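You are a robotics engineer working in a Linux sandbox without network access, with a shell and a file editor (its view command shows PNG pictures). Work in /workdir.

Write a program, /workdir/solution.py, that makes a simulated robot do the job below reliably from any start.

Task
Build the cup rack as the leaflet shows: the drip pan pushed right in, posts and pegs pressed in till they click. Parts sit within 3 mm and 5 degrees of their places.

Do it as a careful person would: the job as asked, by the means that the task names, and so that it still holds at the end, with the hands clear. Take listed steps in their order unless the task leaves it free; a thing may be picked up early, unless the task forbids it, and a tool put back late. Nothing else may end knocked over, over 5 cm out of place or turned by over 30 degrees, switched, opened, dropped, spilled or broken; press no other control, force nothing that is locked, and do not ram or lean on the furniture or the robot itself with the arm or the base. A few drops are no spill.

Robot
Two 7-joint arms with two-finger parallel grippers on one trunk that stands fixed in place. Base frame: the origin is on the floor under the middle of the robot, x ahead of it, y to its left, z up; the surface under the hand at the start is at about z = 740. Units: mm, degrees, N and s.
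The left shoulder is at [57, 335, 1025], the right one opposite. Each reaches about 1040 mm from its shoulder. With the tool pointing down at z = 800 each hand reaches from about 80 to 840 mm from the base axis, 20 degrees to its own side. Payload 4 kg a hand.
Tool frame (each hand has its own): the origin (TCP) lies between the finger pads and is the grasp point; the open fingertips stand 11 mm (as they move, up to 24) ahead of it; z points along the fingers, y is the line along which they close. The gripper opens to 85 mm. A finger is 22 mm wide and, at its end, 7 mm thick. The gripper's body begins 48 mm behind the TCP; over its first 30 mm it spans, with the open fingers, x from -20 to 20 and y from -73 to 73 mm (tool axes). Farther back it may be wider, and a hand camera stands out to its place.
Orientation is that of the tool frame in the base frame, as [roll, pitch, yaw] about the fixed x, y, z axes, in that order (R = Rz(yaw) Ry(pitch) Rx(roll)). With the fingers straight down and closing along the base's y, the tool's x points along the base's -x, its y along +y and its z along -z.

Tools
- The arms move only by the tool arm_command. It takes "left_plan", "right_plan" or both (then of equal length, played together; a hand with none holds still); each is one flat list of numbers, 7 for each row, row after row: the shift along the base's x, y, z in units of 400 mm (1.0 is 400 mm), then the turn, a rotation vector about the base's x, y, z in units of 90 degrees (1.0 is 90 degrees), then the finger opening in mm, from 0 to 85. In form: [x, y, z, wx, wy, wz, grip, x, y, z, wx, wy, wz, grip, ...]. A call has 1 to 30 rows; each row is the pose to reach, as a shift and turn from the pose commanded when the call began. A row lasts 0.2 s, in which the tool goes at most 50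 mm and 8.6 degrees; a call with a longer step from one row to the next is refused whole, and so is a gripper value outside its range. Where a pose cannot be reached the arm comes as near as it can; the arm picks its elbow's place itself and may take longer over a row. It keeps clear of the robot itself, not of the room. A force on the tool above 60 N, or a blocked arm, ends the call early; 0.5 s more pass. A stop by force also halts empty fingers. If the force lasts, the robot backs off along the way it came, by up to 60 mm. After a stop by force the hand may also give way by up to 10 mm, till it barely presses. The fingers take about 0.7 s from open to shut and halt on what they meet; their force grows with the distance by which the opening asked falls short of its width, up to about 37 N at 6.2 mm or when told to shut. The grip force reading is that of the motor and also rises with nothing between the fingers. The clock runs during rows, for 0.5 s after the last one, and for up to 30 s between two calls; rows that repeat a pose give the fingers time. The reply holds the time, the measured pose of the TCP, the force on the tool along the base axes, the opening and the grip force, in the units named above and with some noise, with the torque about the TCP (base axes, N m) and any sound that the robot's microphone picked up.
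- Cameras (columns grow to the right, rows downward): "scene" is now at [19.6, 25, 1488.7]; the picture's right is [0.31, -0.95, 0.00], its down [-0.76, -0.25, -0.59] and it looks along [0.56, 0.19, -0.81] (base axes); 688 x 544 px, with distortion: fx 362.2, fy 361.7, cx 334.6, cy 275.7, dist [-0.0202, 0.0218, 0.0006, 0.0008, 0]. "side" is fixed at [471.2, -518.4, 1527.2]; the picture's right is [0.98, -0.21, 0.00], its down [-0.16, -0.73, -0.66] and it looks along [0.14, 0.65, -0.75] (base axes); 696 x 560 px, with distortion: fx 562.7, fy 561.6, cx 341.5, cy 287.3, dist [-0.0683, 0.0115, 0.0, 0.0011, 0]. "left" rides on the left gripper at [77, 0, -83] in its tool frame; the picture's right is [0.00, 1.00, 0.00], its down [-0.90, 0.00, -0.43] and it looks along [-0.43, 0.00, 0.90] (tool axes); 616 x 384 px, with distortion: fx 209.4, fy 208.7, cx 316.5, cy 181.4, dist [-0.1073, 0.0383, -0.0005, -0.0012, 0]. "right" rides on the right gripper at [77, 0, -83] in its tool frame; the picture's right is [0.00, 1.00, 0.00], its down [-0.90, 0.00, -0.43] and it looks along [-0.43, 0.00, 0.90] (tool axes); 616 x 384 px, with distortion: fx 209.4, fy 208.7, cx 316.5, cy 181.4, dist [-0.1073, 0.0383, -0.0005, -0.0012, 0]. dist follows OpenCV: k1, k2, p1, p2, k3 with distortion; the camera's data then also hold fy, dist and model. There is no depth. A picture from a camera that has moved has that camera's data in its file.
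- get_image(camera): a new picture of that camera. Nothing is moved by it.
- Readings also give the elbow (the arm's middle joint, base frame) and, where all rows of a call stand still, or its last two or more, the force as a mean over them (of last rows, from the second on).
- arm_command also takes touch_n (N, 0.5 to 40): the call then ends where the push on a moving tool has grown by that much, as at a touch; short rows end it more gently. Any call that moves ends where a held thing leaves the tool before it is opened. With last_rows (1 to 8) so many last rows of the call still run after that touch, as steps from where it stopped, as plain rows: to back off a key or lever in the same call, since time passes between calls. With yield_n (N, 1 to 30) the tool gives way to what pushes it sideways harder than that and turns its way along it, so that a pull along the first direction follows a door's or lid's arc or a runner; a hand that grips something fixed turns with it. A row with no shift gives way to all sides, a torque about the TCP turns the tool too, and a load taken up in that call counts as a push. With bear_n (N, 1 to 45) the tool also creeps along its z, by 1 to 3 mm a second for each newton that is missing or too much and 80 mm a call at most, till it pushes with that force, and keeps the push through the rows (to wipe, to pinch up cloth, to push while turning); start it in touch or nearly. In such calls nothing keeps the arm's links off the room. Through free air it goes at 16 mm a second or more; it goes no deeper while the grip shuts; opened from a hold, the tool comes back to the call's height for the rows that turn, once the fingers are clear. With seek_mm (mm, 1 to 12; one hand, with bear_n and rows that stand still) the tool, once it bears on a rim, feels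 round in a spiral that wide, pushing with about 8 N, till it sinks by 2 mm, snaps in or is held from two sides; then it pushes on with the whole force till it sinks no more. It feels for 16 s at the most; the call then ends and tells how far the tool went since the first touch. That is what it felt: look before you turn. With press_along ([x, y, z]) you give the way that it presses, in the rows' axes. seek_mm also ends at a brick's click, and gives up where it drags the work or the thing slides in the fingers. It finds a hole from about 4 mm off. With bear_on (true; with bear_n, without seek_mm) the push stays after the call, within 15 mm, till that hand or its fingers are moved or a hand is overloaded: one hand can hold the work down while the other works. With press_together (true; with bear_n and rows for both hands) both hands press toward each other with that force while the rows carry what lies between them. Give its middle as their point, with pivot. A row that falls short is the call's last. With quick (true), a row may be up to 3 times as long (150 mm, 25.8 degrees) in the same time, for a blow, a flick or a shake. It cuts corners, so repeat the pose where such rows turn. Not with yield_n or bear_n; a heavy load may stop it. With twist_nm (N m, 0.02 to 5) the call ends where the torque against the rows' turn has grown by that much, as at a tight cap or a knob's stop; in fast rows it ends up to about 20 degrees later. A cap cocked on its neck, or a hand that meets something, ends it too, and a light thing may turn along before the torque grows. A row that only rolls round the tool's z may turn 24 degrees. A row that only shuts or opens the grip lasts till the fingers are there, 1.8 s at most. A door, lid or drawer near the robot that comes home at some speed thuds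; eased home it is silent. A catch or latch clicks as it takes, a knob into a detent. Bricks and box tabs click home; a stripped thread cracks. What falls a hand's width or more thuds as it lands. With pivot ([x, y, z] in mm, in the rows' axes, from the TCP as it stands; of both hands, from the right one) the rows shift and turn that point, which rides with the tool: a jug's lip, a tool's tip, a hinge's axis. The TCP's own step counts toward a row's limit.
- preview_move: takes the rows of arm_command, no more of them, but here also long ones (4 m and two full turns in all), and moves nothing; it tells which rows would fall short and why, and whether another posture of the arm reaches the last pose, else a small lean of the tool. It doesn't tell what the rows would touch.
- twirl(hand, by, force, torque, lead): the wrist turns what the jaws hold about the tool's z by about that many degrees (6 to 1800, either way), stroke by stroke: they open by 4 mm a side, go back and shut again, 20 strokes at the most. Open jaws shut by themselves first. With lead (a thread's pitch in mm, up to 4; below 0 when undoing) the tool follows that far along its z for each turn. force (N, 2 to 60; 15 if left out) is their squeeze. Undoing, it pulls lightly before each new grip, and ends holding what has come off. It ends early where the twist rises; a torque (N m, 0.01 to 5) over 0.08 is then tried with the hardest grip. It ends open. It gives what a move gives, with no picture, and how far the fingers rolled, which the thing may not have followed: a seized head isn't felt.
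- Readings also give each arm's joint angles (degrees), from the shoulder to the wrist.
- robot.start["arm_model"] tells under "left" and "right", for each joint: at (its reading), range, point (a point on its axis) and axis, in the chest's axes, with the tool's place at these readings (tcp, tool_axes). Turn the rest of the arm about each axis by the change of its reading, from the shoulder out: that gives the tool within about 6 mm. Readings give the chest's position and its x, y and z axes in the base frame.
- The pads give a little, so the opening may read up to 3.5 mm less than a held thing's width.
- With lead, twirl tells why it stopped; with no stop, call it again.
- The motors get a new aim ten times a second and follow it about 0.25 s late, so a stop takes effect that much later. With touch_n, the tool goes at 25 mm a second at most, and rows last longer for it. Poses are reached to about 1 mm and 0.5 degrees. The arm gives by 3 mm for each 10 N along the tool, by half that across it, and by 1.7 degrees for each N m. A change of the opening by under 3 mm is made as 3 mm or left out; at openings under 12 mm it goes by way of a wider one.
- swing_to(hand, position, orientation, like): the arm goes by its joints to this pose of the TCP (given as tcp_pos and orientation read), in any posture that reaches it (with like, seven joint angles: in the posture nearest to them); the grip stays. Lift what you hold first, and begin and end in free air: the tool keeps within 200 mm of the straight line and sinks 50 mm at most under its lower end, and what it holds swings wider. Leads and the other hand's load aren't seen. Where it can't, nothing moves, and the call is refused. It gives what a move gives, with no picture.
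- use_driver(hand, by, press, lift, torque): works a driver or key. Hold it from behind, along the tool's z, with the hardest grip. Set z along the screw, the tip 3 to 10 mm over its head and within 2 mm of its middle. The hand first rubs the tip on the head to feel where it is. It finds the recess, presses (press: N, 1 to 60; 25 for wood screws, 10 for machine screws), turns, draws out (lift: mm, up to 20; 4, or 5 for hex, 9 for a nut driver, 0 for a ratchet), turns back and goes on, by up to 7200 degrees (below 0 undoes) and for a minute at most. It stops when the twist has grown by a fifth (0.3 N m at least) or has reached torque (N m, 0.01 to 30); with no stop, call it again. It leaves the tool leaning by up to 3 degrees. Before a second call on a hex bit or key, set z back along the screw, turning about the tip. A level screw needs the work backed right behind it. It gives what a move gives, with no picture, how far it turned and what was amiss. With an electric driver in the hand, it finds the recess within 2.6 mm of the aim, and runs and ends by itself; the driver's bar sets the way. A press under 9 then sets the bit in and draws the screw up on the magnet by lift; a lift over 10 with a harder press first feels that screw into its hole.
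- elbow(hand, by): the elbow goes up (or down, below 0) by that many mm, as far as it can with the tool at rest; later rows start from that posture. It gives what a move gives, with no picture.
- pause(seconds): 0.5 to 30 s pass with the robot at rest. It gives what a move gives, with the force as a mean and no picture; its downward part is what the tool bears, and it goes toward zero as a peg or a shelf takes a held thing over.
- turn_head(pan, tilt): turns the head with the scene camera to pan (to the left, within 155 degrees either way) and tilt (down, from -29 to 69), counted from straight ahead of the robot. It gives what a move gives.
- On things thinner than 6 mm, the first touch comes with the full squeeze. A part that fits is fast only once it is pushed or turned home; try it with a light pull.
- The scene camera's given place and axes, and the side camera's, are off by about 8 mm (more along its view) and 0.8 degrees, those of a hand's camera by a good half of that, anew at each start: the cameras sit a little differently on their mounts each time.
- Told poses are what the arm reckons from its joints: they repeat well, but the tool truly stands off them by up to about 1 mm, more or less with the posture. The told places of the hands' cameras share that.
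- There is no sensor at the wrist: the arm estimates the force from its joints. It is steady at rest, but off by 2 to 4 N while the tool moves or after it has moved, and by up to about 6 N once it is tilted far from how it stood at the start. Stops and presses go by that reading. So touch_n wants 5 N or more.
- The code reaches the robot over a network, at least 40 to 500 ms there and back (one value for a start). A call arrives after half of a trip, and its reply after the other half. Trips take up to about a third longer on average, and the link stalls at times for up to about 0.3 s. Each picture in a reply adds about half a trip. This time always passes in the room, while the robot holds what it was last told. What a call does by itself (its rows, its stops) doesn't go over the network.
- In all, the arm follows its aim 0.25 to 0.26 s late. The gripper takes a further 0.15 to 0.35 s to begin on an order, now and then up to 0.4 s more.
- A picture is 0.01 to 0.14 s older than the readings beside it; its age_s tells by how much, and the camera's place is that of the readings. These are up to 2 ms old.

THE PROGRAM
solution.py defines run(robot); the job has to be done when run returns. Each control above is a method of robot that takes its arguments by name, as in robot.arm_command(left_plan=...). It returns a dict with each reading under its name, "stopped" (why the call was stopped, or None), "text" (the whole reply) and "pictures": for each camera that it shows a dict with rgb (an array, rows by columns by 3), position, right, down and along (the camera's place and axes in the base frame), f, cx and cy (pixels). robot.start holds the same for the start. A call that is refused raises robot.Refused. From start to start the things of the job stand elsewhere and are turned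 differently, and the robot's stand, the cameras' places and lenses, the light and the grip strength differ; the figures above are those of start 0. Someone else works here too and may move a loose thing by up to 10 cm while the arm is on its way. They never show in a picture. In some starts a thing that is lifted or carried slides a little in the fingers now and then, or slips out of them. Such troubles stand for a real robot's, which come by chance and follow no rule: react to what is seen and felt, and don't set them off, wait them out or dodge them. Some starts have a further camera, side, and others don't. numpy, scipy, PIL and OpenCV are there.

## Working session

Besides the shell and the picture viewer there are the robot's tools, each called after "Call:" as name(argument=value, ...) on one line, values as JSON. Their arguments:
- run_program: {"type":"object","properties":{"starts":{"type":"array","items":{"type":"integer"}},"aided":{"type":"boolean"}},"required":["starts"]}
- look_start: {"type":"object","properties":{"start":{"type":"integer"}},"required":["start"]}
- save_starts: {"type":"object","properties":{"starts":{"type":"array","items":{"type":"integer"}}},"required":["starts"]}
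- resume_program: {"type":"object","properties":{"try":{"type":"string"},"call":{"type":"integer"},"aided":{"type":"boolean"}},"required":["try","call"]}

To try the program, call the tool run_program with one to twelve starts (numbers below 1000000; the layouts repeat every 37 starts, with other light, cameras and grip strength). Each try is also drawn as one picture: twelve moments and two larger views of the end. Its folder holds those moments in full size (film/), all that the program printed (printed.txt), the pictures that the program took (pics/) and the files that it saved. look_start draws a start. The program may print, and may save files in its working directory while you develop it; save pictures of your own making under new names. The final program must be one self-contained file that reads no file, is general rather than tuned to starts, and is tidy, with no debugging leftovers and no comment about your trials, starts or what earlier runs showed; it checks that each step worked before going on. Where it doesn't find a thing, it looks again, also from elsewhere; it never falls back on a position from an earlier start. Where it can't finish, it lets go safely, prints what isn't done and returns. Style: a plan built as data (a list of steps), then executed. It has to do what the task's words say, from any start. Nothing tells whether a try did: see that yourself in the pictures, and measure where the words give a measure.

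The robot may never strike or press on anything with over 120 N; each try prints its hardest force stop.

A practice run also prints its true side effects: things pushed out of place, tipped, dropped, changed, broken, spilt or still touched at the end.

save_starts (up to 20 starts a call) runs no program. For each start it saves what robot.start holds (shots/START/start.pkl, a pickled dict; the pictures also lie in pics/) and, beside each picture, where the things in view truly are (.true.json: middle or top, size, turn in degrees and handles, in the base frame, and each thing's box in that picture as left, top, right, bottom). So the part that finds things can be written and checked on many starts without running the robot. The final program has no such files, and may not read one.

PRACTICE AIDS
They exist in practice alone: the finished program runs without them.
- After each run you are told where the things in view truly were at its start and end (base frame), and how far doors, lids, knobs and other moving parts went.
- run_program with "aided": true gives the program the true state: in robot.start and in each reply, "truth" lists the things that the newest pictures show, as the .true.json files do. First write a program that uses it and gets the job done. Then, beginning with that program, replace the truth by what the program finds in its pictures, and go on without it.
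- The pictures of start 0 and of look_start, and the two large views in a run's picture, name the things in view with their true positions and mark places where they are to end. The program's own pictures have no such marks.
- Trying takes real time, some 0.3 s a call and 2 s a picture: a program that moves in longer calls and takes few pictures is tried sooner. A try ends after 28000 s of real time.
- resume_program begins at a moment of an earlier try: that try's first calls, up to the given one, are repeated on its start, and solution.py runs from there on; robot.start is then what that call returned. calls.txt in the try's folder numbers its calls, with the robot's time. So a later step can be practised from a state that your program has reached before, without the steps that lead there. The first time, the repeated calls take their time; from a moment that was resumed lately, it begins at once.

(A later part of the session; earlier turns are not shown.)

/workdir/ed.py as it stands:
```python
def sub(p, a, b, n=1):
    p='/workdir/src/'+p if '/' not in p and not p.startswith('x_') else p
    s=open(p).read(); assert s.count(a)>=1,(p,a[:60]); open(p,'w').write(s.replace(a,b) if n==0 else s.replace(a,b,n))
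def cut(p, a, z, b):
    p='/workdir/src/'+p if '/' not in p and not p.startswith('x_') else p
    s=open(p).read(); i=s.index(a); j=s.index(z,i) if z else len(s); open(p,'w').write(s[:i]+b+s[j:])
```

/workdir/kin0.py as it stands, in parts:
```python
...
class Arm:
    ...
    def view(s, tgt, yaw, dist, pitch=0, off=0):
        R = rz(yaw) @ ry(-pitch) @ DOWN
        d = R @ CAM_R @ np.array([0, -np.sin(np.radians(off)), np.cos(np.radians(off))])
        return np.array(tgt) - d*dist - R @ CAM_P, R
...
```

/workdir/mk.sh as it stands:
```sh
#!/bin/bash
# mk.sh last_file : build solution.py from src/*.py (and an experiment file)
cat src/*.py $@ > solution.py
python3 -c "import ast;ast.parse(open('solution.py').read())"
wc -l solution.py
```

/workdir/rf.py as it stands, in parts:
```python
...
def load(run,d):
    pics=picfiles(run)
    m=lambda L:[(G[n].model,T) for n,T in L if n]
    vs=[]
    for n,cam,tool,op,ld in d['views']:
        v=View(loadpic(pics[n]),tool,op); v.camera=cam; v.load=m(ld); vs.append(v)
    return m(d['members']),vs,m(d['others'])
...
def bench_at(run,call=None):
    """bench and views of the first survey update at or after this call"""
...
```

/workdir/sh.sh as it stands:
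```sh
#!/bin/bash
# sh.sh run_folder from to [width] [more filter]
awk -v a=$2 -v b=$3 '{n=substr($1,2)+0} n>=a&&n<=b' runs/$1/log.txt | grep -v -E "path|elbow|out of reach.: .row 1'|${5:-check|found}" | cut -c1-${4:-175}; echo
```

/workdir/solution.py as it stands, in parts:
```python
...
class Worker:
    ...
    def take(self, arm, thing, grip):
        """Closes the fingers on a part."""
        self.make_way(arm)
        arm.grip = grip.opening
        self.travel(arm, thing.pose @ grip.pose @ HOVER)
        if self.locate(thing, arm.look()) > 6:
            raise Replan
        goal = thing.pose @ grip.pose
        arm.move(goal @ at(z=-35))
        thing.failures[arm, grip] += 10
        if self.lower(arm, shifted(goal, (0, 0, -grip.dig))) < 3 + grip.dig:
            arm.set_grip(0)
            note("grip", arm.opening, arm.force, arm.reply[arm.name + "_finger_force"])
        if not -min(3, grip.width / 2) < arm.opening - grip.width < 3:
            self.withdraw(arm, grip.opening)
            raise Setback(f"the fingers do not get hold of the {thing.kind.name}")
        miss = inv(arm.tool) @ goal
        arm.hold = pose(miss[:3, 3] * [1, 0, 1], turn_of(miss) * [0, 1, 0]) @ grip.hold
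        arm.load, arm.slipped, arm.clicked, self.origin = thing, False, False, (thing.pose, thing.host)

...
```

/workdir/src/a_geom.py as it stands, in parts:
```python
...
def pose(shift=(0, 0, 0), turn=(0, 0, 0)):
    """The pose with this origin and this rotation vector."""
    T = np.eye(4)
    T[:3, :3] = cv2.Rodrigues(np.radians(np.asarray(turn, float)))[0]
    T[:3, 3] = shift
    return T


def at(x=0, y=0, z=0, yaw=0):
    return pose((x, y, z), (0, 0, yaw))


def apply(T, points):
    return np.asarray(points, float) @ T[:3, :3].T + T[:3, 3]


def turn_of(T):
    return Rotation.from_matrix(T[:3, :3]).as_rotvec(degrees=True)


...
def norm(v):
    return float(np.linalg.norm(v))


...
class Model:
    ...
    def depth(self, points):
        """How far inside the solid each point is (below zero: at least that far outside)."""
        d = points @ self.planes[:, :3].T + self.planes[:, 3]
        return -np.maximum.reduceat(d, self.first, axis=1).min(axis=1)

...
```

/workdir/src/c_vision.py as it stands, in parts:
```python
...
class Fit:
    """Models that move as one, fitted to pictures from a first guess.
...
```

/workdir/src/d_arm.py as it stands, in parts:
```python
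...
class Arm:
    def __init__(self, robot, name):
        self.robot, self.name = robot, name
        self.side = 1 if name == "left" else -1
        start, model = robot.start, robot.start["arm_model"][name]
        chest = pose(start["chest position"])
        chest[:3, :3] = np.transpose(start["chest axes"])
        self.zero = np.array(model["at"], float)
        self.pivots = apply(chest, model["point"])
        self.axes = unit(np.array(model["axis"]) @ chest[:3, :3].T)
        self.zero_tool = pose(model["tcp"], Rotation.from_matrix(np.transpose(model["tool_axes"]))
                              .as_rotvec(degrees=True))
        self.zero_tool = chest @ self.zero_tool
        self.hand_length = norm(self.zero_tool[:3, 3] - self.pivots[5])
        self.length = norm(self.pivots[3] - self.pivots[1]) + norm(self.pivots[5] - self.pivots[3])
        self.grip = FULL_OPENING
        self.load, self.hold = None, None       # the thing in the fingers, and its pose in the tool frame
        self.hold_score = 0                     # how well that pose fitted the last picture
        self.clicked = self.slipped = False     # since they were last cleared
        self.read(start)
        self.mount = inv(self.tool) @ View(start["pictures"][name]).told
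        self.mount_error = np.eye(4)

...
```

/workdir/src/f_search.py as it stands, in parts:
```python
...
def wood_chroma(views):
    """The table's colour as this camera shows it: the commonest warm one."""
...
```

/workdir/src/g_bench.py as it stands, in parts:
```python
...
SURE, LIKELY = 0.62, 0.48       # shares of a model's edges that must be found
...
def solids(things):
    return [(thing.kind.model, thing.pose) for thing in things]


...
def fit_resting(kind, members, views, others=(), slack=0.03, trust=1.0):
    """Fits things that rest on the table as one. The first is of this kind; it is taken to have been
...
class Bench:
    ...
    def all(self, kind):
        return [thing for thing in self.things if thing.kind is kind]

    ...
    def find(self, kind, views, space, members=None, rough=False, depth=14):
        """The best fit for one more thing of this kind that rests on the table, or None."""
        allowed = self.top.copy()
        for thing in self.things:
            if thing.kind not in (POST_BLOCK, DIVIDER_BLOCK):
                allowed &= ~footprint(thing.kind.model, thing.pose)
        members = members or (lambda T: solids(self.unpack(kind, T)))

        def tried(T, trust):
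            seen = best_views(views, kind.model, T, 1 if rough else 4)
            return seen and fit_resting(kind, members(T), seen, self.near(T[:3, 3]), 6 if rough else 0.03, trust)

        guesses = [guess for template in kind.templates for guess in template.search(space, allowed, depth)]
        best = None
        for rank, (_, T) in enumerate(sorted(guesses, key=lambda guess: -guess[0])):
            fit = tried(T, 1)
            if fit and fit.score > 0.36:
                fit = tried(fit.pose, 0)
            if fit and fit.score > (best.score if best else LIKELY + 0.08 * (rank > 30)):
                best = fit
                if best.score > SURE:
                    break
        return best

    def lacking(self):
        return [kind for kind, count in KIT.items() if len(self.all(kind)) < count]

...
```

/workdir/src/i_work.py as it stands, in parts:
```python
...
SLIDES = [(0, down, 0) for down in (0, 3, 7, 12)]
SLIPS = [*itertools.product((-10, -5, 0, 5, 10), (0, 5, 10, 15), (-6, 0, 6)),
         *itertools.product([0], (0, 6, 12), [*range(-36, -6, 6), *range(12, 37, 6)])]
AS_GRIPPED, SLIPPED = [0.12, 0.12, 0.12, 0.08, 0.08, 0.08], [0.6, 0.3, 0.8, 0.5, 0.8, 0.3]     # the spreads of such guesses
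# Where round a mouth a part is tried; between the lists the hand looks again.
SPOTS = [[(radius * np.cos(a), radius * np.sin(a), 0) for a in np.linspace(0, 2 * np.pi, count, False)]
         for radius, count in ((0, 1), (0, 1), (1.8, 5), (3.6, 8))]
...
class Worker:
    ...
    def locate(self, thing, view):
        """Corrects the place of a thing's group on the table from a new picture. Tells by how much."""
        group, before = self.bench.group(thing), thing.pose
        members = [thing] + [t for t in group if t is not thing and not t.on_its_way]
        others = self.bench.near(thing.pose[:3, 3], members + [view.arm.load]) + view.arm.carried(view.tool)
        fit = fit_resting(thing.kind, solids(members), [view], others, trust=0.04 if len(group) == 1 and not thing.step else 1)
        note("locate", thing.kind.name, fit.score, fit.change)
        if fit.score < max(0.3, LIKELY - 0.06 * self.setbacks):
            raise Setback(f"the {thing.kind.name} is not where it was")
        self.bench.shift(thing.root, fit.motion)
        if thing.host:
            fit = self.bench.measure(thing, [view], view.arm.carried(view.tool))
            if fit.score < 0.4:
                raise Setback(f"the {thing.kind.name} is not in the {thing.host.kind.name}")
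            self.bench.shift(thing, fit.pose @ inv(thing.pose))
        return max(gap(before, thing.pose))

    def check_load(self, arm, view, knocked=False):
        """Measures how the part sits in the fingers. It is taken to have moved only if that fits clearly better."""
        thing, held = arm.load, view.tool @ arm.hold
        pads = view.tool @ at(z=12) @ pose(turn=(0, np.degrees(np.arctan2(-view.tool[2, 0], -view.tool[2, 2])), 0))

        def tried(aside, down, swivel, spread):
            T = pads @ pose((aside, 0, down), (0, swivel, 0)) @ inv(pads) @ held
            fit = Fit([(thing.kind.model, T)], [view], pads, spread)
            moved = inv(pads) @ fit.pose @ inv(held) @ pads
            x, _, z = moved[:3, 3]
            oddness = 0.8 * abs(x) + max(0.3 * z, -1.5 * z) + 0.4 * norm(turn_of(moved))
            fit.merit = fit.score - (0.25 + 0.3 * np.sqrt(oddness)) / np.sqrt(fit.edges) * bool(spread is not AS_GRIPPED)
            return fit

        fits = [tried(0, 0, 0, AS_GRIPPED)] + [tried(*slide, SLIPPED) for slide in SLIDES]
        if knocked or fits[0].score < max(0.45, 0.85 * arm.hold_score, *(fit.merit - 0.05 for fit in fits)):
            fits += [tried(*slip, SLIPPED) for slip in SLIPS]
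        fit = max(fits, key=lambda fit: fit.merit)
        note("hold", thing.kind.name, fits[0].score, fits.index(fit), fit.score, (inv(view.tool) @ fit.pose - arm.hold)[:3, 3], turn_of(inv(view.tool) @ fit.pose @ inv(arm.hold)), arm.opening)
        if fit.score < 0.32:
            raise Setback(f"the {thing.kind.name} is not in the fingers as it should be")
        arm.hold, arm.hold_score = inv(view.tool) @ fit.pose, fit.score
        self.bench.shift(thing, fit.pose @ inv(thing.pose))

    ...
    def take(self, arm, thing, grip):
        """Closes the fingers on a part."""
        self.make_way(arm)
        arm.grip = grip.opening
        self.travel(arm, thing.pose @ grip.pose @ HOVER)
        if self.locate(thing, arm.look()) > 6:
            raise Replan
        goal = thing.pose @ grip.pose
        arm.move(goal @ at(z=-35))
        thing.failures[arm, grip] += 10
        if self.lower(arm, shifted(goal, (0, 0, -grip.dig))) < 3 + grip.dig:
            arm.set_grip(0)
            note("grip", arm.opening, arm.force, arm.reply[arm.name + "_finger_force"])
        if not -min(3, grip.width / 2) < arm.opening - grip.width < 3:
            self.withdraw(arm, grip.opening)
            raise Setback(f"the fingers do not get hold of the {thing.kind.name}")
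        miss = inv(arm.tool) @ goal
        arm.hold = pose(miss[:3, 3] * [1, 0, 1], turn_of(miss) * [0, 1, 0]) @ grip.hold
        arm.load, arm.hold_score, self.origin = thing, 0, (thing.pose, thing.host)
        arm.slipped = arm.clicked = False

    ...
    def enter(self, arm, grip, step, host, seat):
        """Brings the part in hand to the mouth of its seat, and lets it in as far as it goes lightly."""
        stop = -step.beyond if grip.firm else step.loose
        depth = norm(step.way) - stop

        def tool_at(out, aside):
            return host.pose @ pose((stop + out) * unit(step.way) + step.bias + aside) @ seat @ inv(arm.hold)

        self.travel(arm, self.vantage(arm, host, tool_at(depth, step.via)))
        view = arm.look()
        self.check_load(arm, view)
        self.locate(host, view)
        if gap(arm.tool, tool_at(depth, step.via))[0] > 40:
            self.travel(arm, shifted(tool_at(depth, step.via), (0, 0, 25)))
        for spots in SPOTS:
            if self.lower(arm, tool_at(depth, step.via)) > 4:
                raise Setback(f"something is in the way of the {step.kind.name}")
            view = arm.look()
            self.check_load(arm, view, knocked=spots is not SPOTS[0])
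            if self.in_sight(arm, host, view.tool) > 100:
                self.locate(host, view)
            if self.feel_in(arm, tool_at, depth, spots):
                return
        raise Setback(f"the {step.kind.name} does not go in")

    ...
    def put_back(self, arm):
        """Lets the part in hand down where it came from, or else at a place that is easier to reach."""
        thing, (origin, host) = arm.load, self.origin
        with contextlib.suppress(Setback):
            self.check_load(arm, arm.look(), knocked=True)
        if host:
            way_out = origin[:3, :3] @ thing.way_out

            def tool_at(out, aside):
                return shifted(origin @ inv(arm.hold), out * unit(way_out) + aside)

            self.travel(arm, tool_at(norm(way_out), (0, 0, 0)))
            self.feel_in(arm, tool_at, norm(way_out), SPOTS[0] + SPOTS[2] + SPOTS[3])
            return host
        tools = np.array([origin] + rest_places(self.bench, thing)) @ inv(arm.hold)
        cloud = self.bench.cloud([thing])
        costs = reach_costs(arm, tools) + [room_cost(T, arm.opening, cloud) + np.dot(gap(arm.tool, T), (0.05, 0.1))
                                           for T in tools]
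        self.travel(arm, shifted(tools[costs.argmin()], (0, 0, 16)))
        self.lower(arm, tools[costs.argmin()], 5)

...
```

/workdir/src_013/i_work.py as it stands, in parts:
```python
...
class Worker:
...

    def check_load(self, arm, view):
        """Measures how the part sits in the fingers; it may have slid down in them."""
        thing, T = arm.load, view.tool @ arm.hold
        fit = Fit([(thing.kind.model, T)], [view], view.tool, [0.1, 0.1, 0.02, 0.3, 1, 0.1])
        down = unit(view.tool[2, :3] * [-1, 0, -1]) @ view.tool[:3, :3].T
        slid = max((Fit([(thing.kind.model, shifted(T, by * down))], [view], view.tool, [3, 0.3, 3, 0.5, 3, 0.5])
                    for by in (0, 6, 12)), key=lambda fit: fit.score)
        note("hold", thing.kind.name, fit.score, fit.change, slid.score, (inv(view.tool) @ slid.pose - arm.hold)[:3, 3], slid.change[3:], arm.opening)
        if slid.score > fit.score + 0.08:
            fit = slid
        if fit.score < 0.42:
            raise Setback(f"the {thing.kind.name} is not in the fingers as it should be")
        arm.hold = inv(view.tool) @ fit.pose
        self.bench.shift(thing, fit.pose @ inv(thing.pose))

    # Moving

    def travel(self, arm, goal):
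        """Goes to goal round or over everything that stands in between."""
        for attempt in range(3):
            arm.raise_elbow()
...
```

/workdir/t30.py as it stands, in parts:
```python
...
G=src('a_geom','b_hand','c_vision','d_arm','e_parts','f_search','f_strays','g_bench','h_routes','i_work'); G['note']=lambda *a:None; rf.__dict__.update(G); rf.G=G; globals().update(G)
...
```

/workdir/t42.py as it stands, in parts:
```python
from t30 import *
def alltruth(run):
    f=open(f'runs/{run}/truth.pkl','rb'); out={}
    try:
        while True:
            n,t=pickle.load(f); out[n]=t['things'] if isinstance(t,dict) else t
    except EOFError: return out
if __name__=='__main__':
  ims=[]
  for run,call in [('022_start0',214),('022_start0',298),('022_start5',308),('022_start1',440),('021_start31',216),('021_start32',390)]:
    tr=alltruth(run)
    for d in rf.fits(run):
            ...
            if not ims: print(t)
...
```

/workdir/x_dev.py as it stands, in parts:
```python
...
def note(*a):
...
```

```bash
cd /workdir && cat > /tmp/e6.py <<'EOF'
import sys; sys.path.insert(0,'/workdir')
from ed import *
cut('i_work.py','    def check_load(','        note("hold"','''    def check_load(self, arm, view):
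        """Measures how the part sits in the fingers. It is taken to have moved only if that fits clearly better."""
        thing, held = arm.load, view.tool @ arm.hold
        pads = view.tool @ at(z=12) @ pose(turn=(0, np.degrees(np.arctan2(-view.tool[2, 0], -view.tool[2, 2])), 0))
        fits = [Fit([(thing.kind.model, held)], [view], pads, [0.12, 0.12, 0.12, 0.08, 0.08, 0.08])]

        def tried(aside, down, swivel):
            T = pads @ pose((aside, 0, down), (0, swivel, 0)) @ inv(pads) @ held
            return Fit([(thing.kind.model, T)], [view], pads, [0.6, 0.3, 0.8, 0.5, 0.8, 0.3])

        def merit(fit):
            moved = inv(pads) @ fit.pose @ inv(held) @ pads
            oddness = 0.8 * abs(moved[0, 3]) + max(0.3 * moved[2, 3], -1.5 * moved[2, 3]) + 0.4 * norm(turn_of(moved))
            return fit.score - (fit is not fits[0]) * (0.02 + 0.065 * np.sqrt(oddness)) * (100 / fits[0].edges) ** 0.4

        fits += [tried(*slide) for slide in SLIDES]
        if max(fit.score for fit in fits[:2]) < SURE:
            fits += [tried(*slip) for slip in SLIPS]
        fit = max(fits, key=merit)
''')
cut('i_work.py','AS_GRIPPED, SLIPPED =','# Where round a mouth','')
sub('i_work.py','arm.hold, arm.hold_score = inv(view.tool) @ fit.pose, fit.score','arm.hold = inv(view.tool) @ fit.pose')
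sub('i_work.py',"arm.load, arm.hold_score, self.origin = thing, 0, (thing.pose, thing.host)\n        arm.slipped = arm.clicked = False","arm.load, arm.slipped, arm.clicked, self.origin = thing, False, False, (thing.pose, thing.host)")
sub('d_arm.py',"        self.hold_score = 0                     # how well that pose fitted the last picture\n","")
sub('i_work.py',', knocked=spots is not SPOTS[0])',')')
sub('i_work.py',', knocked=True)',')')
sub('i_work.py','if fit.score < 0.32:','if fit.score < 0.36:')
EOF
python3 /tmp/e6.py; grep -n knocked src/*.py; ./sh.sh 021_start23 296 322 150 | grep -v -E "travel|lower|vantage"; grep -E "found peg" runs/021_start23/log.txt | head -4
```

```text
#296 642s locate base 0.70 [0.1 0.0 -0.0 -0.0 0.0 0.0]
#296 642s   measure upper tier 0.83 0 [-0.0 -0.0 -0.3 -0.2 -0.0 -0.1]
#296 642s seated upper tier 0.83 [-0.0 -0.0 -0.3] 0.25
#296 642s    DONE upper tier true-est [0.1 0.4 0.0] tilt 0/0.2 yaw -0.2 | host true-est [0.1 0.4 0.0] tilt 0/0.0 yaw -0.3
#296 642s leg peg 0.00 left [0.0 0.0 58.5] 0.00 0
#298 649s locate peg 0.53 [-4.6 -0.0 -0.0 0.0 -0.0 0.0]
#301 655s grip 12.80 [2.6 0.4 -0.4] 39.60
#303 656s hold peg 0.27 0 0.27 [-0.1 0.0 -0.0] [-0.0 -0.0 0.0] 12.80
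#303 656s hold peg 0.27 6 0.53 [-18.2 -1.0 -3.5] [1.3 -22.9 0.3] 12.80
#303 656s       true-est [-0.7 -0.0 9.4] tilt 0/23.0
#303 656s       true-est [-0.7 -0.0 9.4] tilt 0/23.0
#307 667s hold peg 0.48 0 0.48 [-0.0 0.0 -0.0] [-0.0 -0.0 -0.0] 12.80
#307 667s       true-est [-2.0 -1.2 8.5] tilt 23/0.3
#307 667s locate upper tier 0.76 [0.0 -0.9 0.0 0.0 0.0 0.0]
#307 667s   measure upper tier 0.84 0 [0.0 -0.1 0.0 0.1 0.0 0.0]
#309 670s hold peg 0.47 0 0.47 [-0.0 0.0 -0.0] [-0.0 -0.0 -0.0] 12.80
#309 670s       true-est [-1.8 -1.3 8.3] tilt 23/0.3
#309 670s locate upper tier 0.76 [-0.1 -0.0 0.0 0.0 0.0 -0.0]
#309 670s   measure upper tier 0.85 0 [0.0 -0.1 0.0 0.0 -0.0 0.0]
#311 674s   ! stopped in row 7 (left hand): touch 
#312 675s enter 4.09 [0.0 0.0 0.0] [1.3 1.1 6.3] False
#314 680s press [-13.7 -5.9 42.6] False
#317 684s locate upper tier 0.75 [1.5 0.8 -0.0 0.0 0.0 0.1]
#317 684s   measure upper tier 0.82 0 [0.0 0.1 -0.0 -0.0 -0.1 0.0]
#317 684s   measure peg 0.46 0 [0.2 0.4 0.4 -0.1 -0.0 -0.0]
#317 684s seated peg 0.46 [0.2 0.4 0.4] 0.13
#317 684s leg peg 0.00 left [0.0 0.0 58.5] 0.32 0
#321 694s locate peg 0.48 [-0.4 0.6 0.0 -0.0 0.0 -0.1]
#321 694s   measure peg 0.32 0 [-0.6 -0.3 -3.3 0.1 -0.1 -0.0]
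#321 694s SETBACK the peg is not in the upper tier

#23 40s found peg 0.71 [561.6 -266.4 749.9] 115.39 [1.0 -0.0 -0.1]
#23 40s found peg 0.70 [541.4 -99.2 749.5] -95.98 [0.0 0.0 1.0]
#23 40s found peg 0.58 [541.0 -98.4 740.0] 24.00 [0.0 0.0 1.0]
#109 253s found peg 0.62 [540.9 -100.6 740.0] 96.01 [0.0 0.0 1.0]
```

```bash
cd /workdir && cat src/f_strays.py | sed -n 1,200p
```

```text
# ----------------------------------------------------------------------------
# Finding a part that has fallen and may lie in any way, on anything
# ----------------------------------------------------------------------------

VOXEL = 3.0
PAIRS = np.triu_indices(3)


def products(directions):
    """Six numbers for each direction; the dot product of two such is their squared cosine."""
    return directions[..., PAIRS[0]] * directions[..., PAIRS[1]] * np.where(PAIRS[0] == PAIRS[1], 1, 2 ** 0.5)


def unexplained(view, things, top, colour):
    """What a picture shows that the known things don't account for.

    For each pixel: how much speaks for a further part of this colour, the way its edge runs, and a
    count of one. Also how far each pixel sees.
    """
    u, v = np.meshgrid(*[np.arange(0.5, n, 2) for n in view.size])
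    flat = cv2.undistortPoints(np.c_[u.ravel(), v.ravel()][:, None], view.lens, view.dist)[:, 0]
    ends = apply(view.camera, 800 * unit(np.c_[flat, np.ones(len(flat))]))
    shares = np.clip((view.eye[2] - TABLE) / np.maximum(view.eye[2] - ends[:, 2], 1e-3), 0, 1)
    expected = ~top[cell_of(view.eye + shares[:, None] * (ends - view.eye))]
    hand = fingers_model(view.opening).hides(apply(inv(view.tool), view.eye), apply(inv(view.tool), ends), 2.0)
    new_edge = np.ones(view.size[::-1], np.float32)
    for thing in things:
        model, T = thing.kind.model, thing.pose
        met = model.hits(apply(inv(T), view.eye), apply(inv(T), ends))
        expected = np.where(met < shares, thing.kind.colour is not None and (thing.kind.colour == GREEN) == (colour == GREEN), expected)
        shares = np.minimum(shares, met)
        points, tangents = view.edge_points(model, T, solids(t for t in things if t is not thing))
        dashes = view.project(apply(T, points[:, None] + [[-2], [2]] * tangents[:, None]))
        cv2.polylines(new_edge, list(dashes.round().astype(np.int32)), False, 0, 3)

    def full(values):
        return cv2.resize(values.reshape(*u.shape, -1).astype(np.float32), tuple(view.size))

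    own = colours(view)[..., GREEN if colour == GREEN else GREY]
    speaks = own * (1 - cv2.dilate(full(expected), np.ones((5, 5)))) - (1 - own) * (0.08 if colour == GREY_SPOT else 1)
    tone = np.log(view.tone + 25)
    slopes = np.stack([cv2.Sobel(tone, -1, *d) / 8 for d in ((1, 0), (0, 1))], axis=-1)
    slope = np.take_along_axis(slopes, (slopes ** 2).sum(axis=3).argmax(axis=2)[..., None, None], 2)[:, :, 0]
    strength = (slope ** 2).sum(axis=2) / ((slope ** 2).sum(axis=2) + EDGE_CONTRAST ** 2) * new_edge
    across = unit(np.dstack([slope, -(slope * full(flat)).sum(axis=2)])) @ view.camera[:3, :3].T
    along = np.cross(across, unit(full(ends) - view.eye))
    edges = cv2.GaussianBlur((strength[..., None] * (products(along) - products(across))).astype(np.float32), (0, 0), 1.3)
    return np.dstack([speaks, edges, np.ones_like(own)]), full(np.where(hand, 0, 800 * shares))


def ranking(scores, places):
    """The order of many guesses: the best first, but no one place takes up all the front ranks."""
    cells = (places / 40).round() @ [1, 1e2, 1e4]
    order = np.lexsort((-scores, cells))
    rivals = np.arange(len(order)) - np.searchsorted(cells[order], cells[order])
    return order[np.argsort(0.02 * rivals - scores[order])]


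class Traces:
    """The unexplained colours and edges of several pictures, gathered in the space round a spot."""

    def __init__(self, kind, spot, views, things, top, clutter):
        reach = 100 + kind.model.radius
        self.kind, self.corner = kind, np.r_[spot[:2] - reach, TABLE - 2 * VOXEL]
        self.shape = (np.array([2 * reach, 2 * reach, 260]) / VOXEL).astype(int)
        self.voxels = (self.corner + VOXEL * np.indices(self.shape).reshape(3, -1).T).astype(np.float32)
        sums = np.zeros((len(self.voxels), 8), np.float32)
        for view in views:
            maps, sight = unexplained(view, things, top, kind.colour)
            local = apply(inv(view.camera), self.voxels)
            uv = view.pixels(local)
            shown = np.flatnonzero(view.inside(uv) & (local[:, 2] > 15))
            u, v = uv[shown].round().astype(int).T
            in_front = np.linalg.norm(local[shown], axis=1) < sight[v, u] + 3
            sums[shown[in_front]] += maps[v[in_front], u[in_front]]
        self.colour, self.edges = sums[:, 0] / (sums[:, 7] + 1.5), sums[:, 1:7] / (sums[:, 7:] + 1.5)
        floor = TABLE - 1 + cv2.dilate(np.where(clutter > 0, clutter + 12, clutter), np.ones((3, 3)))
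        barred = self.voxels[:, 2] < floor[cell_of(self.voxels)]
        barred |= np.pad(np.zeros(self.shape - 2, bool), 1, constant_values=True).ravel()
        self.colour[barred], self.edges[barred] = -1, 0
        self.support = np.zeros(GRID_SIZE)      # about how high the part could lie on other things
        for thing in things:
            if thing.kind is not POST:
                around, corners = footprint(thing.kind.model, thing.pose, 25), apply(thing.pose, thing.kind.model.corners)
                self.support[around] = np.maximum(self.support[around], corners[:, 2].max() - TABLE)
        outlines = [kind.model.outline(1000 * at(yaw=a)[:3, 0]) for a in (0, 45, 90, 135)]
        points, tangents = (np.vstack(column) for column in zip(*outlines))
        picked = CHANCE.permutation(len(points))[:110]
        self.points, self.tangents, self.core = points[picked], tangents[picked], kind.model.core[:50]

    def scores(self, turns, middles):
        """How well the part accounts for the traces, for each of many turns and places of its middle."""
        def index(points):
            moved = (points - self.kind.model.middle) @ turns.transpose(0, 2, 1) + middles[:, None]
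            cells = ((moved - self.corner) / VOXEL + 0.5).astype(int)
            return np.ravel_multi_index(np.moveaxis(cells, 2, 0), self.shape, mode="clip")

        edges = (self.edges[index(self.points)] * products(self.tangents @ turns.transpose(0, 2, 1))).sum(axis=2)
        aloft = middles[:, 2] - TABLE - self.support[cell_of(middles)] - self.kind.model.radius
        return 2.5 * edges.mean(axis=1) + self.colour[index(self.core)].mean(axis=1) - np.maximum(0, aloft) / 50

    def climb(self, turns, middles, count):
        """Lets the best of many guesses climb at random. Gives the best poses that differ."""
        model, scores = self.kind.model, self.scores(turns, middles)
        for stride, climbers in zip(np.geomspace(9, 1, 24), np.geomspace(600, 100, 24).astype(int)):
            best = ranking(scores, middles)[:climbers].repeat(16)
            strides = stride * CHANCE.uniform(0.2, 1, (len(best), 1)) * CHANCE.normal(size=(len(best), 6))
            strides[::16] = 0
            turns = Rotation.from_rotvec(strides[:, :3] * 1.5 / model.radius).as_matrix() @ turns[best]
            middles = middles[best] + strides[:, 3:]
            scores = self.scores(turns, middles)
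            best = scores.reshape(-1, 16).argmax(axis=1) + 16 * np.arange(climbers)
            turns, middles, scores = turns[best], middles[best], scores[best]
        poses = []
        for k in ranking(scores, middles):
            T = pose(middles[k] - turns[k] @ model.middle)
            T[:3, :3] = turns[k]
            if len(poses) < count and all(np.dot(gap(T @ twin, U), (1, 0.5)) > 14
                                          for twin in self.kind.twins for U in poses):
                poses.append(T)
        return poses

    def guesses(self, last, tries=30000):
        """Poses that account for the traces: the part has fallen straight from its last pose, or has tumbled."""
        model = self.kind.model
        strays = CHANCE.uniform(0, 1, (tries, 1)) * CHANCE.normal(size=(tries, 6))
        middles = apply(last, model.middle) + 30 * strays[:, 3:]
        middles[:, 2] = CHANCE.uniform(TABLE, middles[:, 2].clip(TABLE))
        poses = self.climb(Rotation.from_rotvec(0.25 * strays[:, :3]).as_matrix() @ last[:3, :3], middles, 5)
        promise = np.maximum(0, self.colour + 2 * np.linalg.norm(self.edges, axis=1)).astype(float) ** 4 + 1e-9
        turns = Rotation.random(tries, CHANCE).as_matrix()
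        offsets = turns @ CHANCE.choice(self.core - model.middle, tries)[..., None]
        return poses + self.climb(turns, CHANCE.choice(self.voxels, tries, p=promise / promise.sum()) - offsets[..., 0], 9)

    def score(self, T):
        return self.scores(T[None, :3, :3], apply(T, self.kind.model.middle)[None])[0]


def fit_stray(kind, last, spot, views, things, top, clutter):
    """The best fit for a part that lies somehow near a spot, or None."""
    others, best = solids(things), None
    traces = Traces(kind, spot, best_views(views, HOLDER.model, at(*spot, TABLE + 20), 10), things, top, clutter)
    for guess in traces.guesses(last):
        for T in [guess] + [guess @ mixup for mixup in kind.mixups]:
            seen = best_views(views, kind.model, T, 5)
            if not seen:
                continue
            fit = Fit([(kind.model, T)], seen, T @ pose(kind.model.middle), [4, 4, 4, 5, 5, 5], (5, 4, 3, 2, 2), others)
            fit.score *= colour_match(kind, fit.pose, seen, others) * ramp(traces.score(fit.pose), 0.05, 0.35)
            skin = apply(fit.pose, kind.model.skin)
            depths = np.max([TABLE - skin[:, 2]] + [model.depth(apply(inv(U), skin)) for model, U in others], axis=0)
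            if depths.max() > -4 and (depths > 2.5).mean() < 0.25 and (best is None or fit.beats(best)):
                best = fit
    note("stray", kind.name, best and best.score, best and traces.score(best.pose), best and apply(best.pose, kind.model.middle), best and best.pose[2, :3])
    return best
```

```bash
cd /workdir && cat > /tmp/e7.py <<'EOF'
import sys; sys.path.insert(0,'/workdir')
from ed import *
sub('g_bench.py','''            if fit and fit.score > (best.score if best else LIKELY + 0.08 * (rank > 30)):
''','''            if fit and fit.score > (best.score if best else LIKELY + 0.08 * (rank > 30)) and not self.taken(kind, fit.pose):
''')
sub('g_bench.py','''    def lacking(self):''','''    def taken(self, kind, T):
        """Whether one of this kind is known to be there already."""
        return any((kind.model.depth(apply(inv(thing.pose) @ T, kind.model.core)) > 0).mean() > 0.3 for thing in self.all(kind))

    def lacking(self):''')
sub('i_work.py','''        fit = fit_resting(thing.kind, solids(members), [view], others, trust=0.04 if len(group) == 1 and not thing.step else 1)
''','''        fit = fit_resting(thing.kind, solids(members), [view], others, trust=0.04 if len(group) == 1 and not thing.step else 1)
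        for shove in SHOVES if fit.score < 0.72 else ():
            rival = fit_resting(thing.kind, [(model, shove @ T) for model, T in solids(members)], [view], others)
            if rival.score > fit.score + 0.05:
                fit, rival.motion = rival, rival.motion @ shove
                note("shoved", fit.score, fit.motion @ before - before)
''')
sub('i_work.py','''fit.motion @ before - before)''','''(fit.motion @ before - before)[:3, 3])''')
sub('i_work.py','# Where round a mouth','SHOVES = [at(yaw=a) @ at(6, yaw=-a) for a in range(0, 360, 60)]     # how a thing on the table may have been pushed\n# Where round a mouth')
EOF
python3 /tmp/e7.py; cat > t49.py <<'EOF'
"""t49.py RUN.. : locate with shoves against the truth"""
from t42 import *
TRUE={"BASE":"cup rack base","PAN":"drip pan","COMB":"saucer comb","HOLDER":"chopstick holder","DIVIDER":"divider","POST":"rack post","TIER":"upper tier","PEG":"cup peg","BAR":"carrying bar"}
n=m=0
for run in sys.argv[1:]:
    seen=set(); tr=alltruth(run)
    for d in rf.fits(run):
        K=d['members'][0][0]
        if d['spread'][0]!=5 or (d['call'],K) in seen or len(d['views'])!=1 or K not in TRUE: continue
        seen.add((d['call'],K)); n+=1
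        if d['score']>.72: continue
        m+=1; mem,vs,oth=rf.load(run,d); kind=G[K]; mid=kind.model.middle*([1,0,1] if K in('BASE','PAN') else 1)
        ts=[t for t in tr.get(d['call'],[]) if t['name']==TRUE[K] and 'centre' in t]
        if not ts: continue
        vs[0].arm=rf._A(); vs[0].arm.wood=wood_chroma(vs) if 0 else rf.bench_at(run,0)[1][0].arm.wood if m==1 or 'wood' not in globals() else wood; wood=vs[0].arm.wood
        f0=fit=fit_resting(kind,mem,vs,oth)
        for sh in SHOVES:
            r=fit_resting(kind,[(a,sh@T) for a,T in mem],vs,oth)
            if r.score>fit.score+.05: fit=r
        if fit is not f0:
            t=min(ts,key=lambda t:norm(apply(f0.pose,mid)-t['centre'])); print(run,d['call'],K,len(mem),[(round(f.score,2),round(norm(apply(f.pose,mid)-t['centre']),1)) for f in (f0,fit)],flush=True)
print(n,m)
EOF
(timeout 500 python3 t49.py $(cd runs; ls -d 022_start{10,0,1,2,3,5}) > o1.txt 2>&1 &) ; timeout 500 python3 t49.py $(cd runs; ls -d 021_start{22,23,29,32,33,36}) > o2.txt 2>&1; sleep 20; cat o1.txt o2.txt
```

```text
022_start10 153 BASE 3 [(0.67, 5.1), (0.77, 1.0)]
022_start10 169 HOLDER 4 [(0.55, 5.8), (0.66, 7.3)]
022_start2 72 PAN 1 [(0.08, 88.6), (0.22, 97.9)]
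409 116
021_start23 119 BASE 1 [(0.41, 3.6), (0.58, 1.8)]
021_start36 91 PAN 1 [(0.55, 0.7), (0.61, 2.3)]
021_start36 111 BASE 1 [(0.47, 2.3), (0.71, 1.2)]
426 142
```

```bash
cd /workdir && ./mk.sh x_dev.py && python3 -c "import solution" && (timeout 1500 bash -c 'for i in $(seq 1 140); do sleep 10; free -m | sed -n 2p; ps aux | grep -c "[p]ython"; done' > /tmp/mem.txt 2>&1 &)
```

```text
2368 solution.py
```

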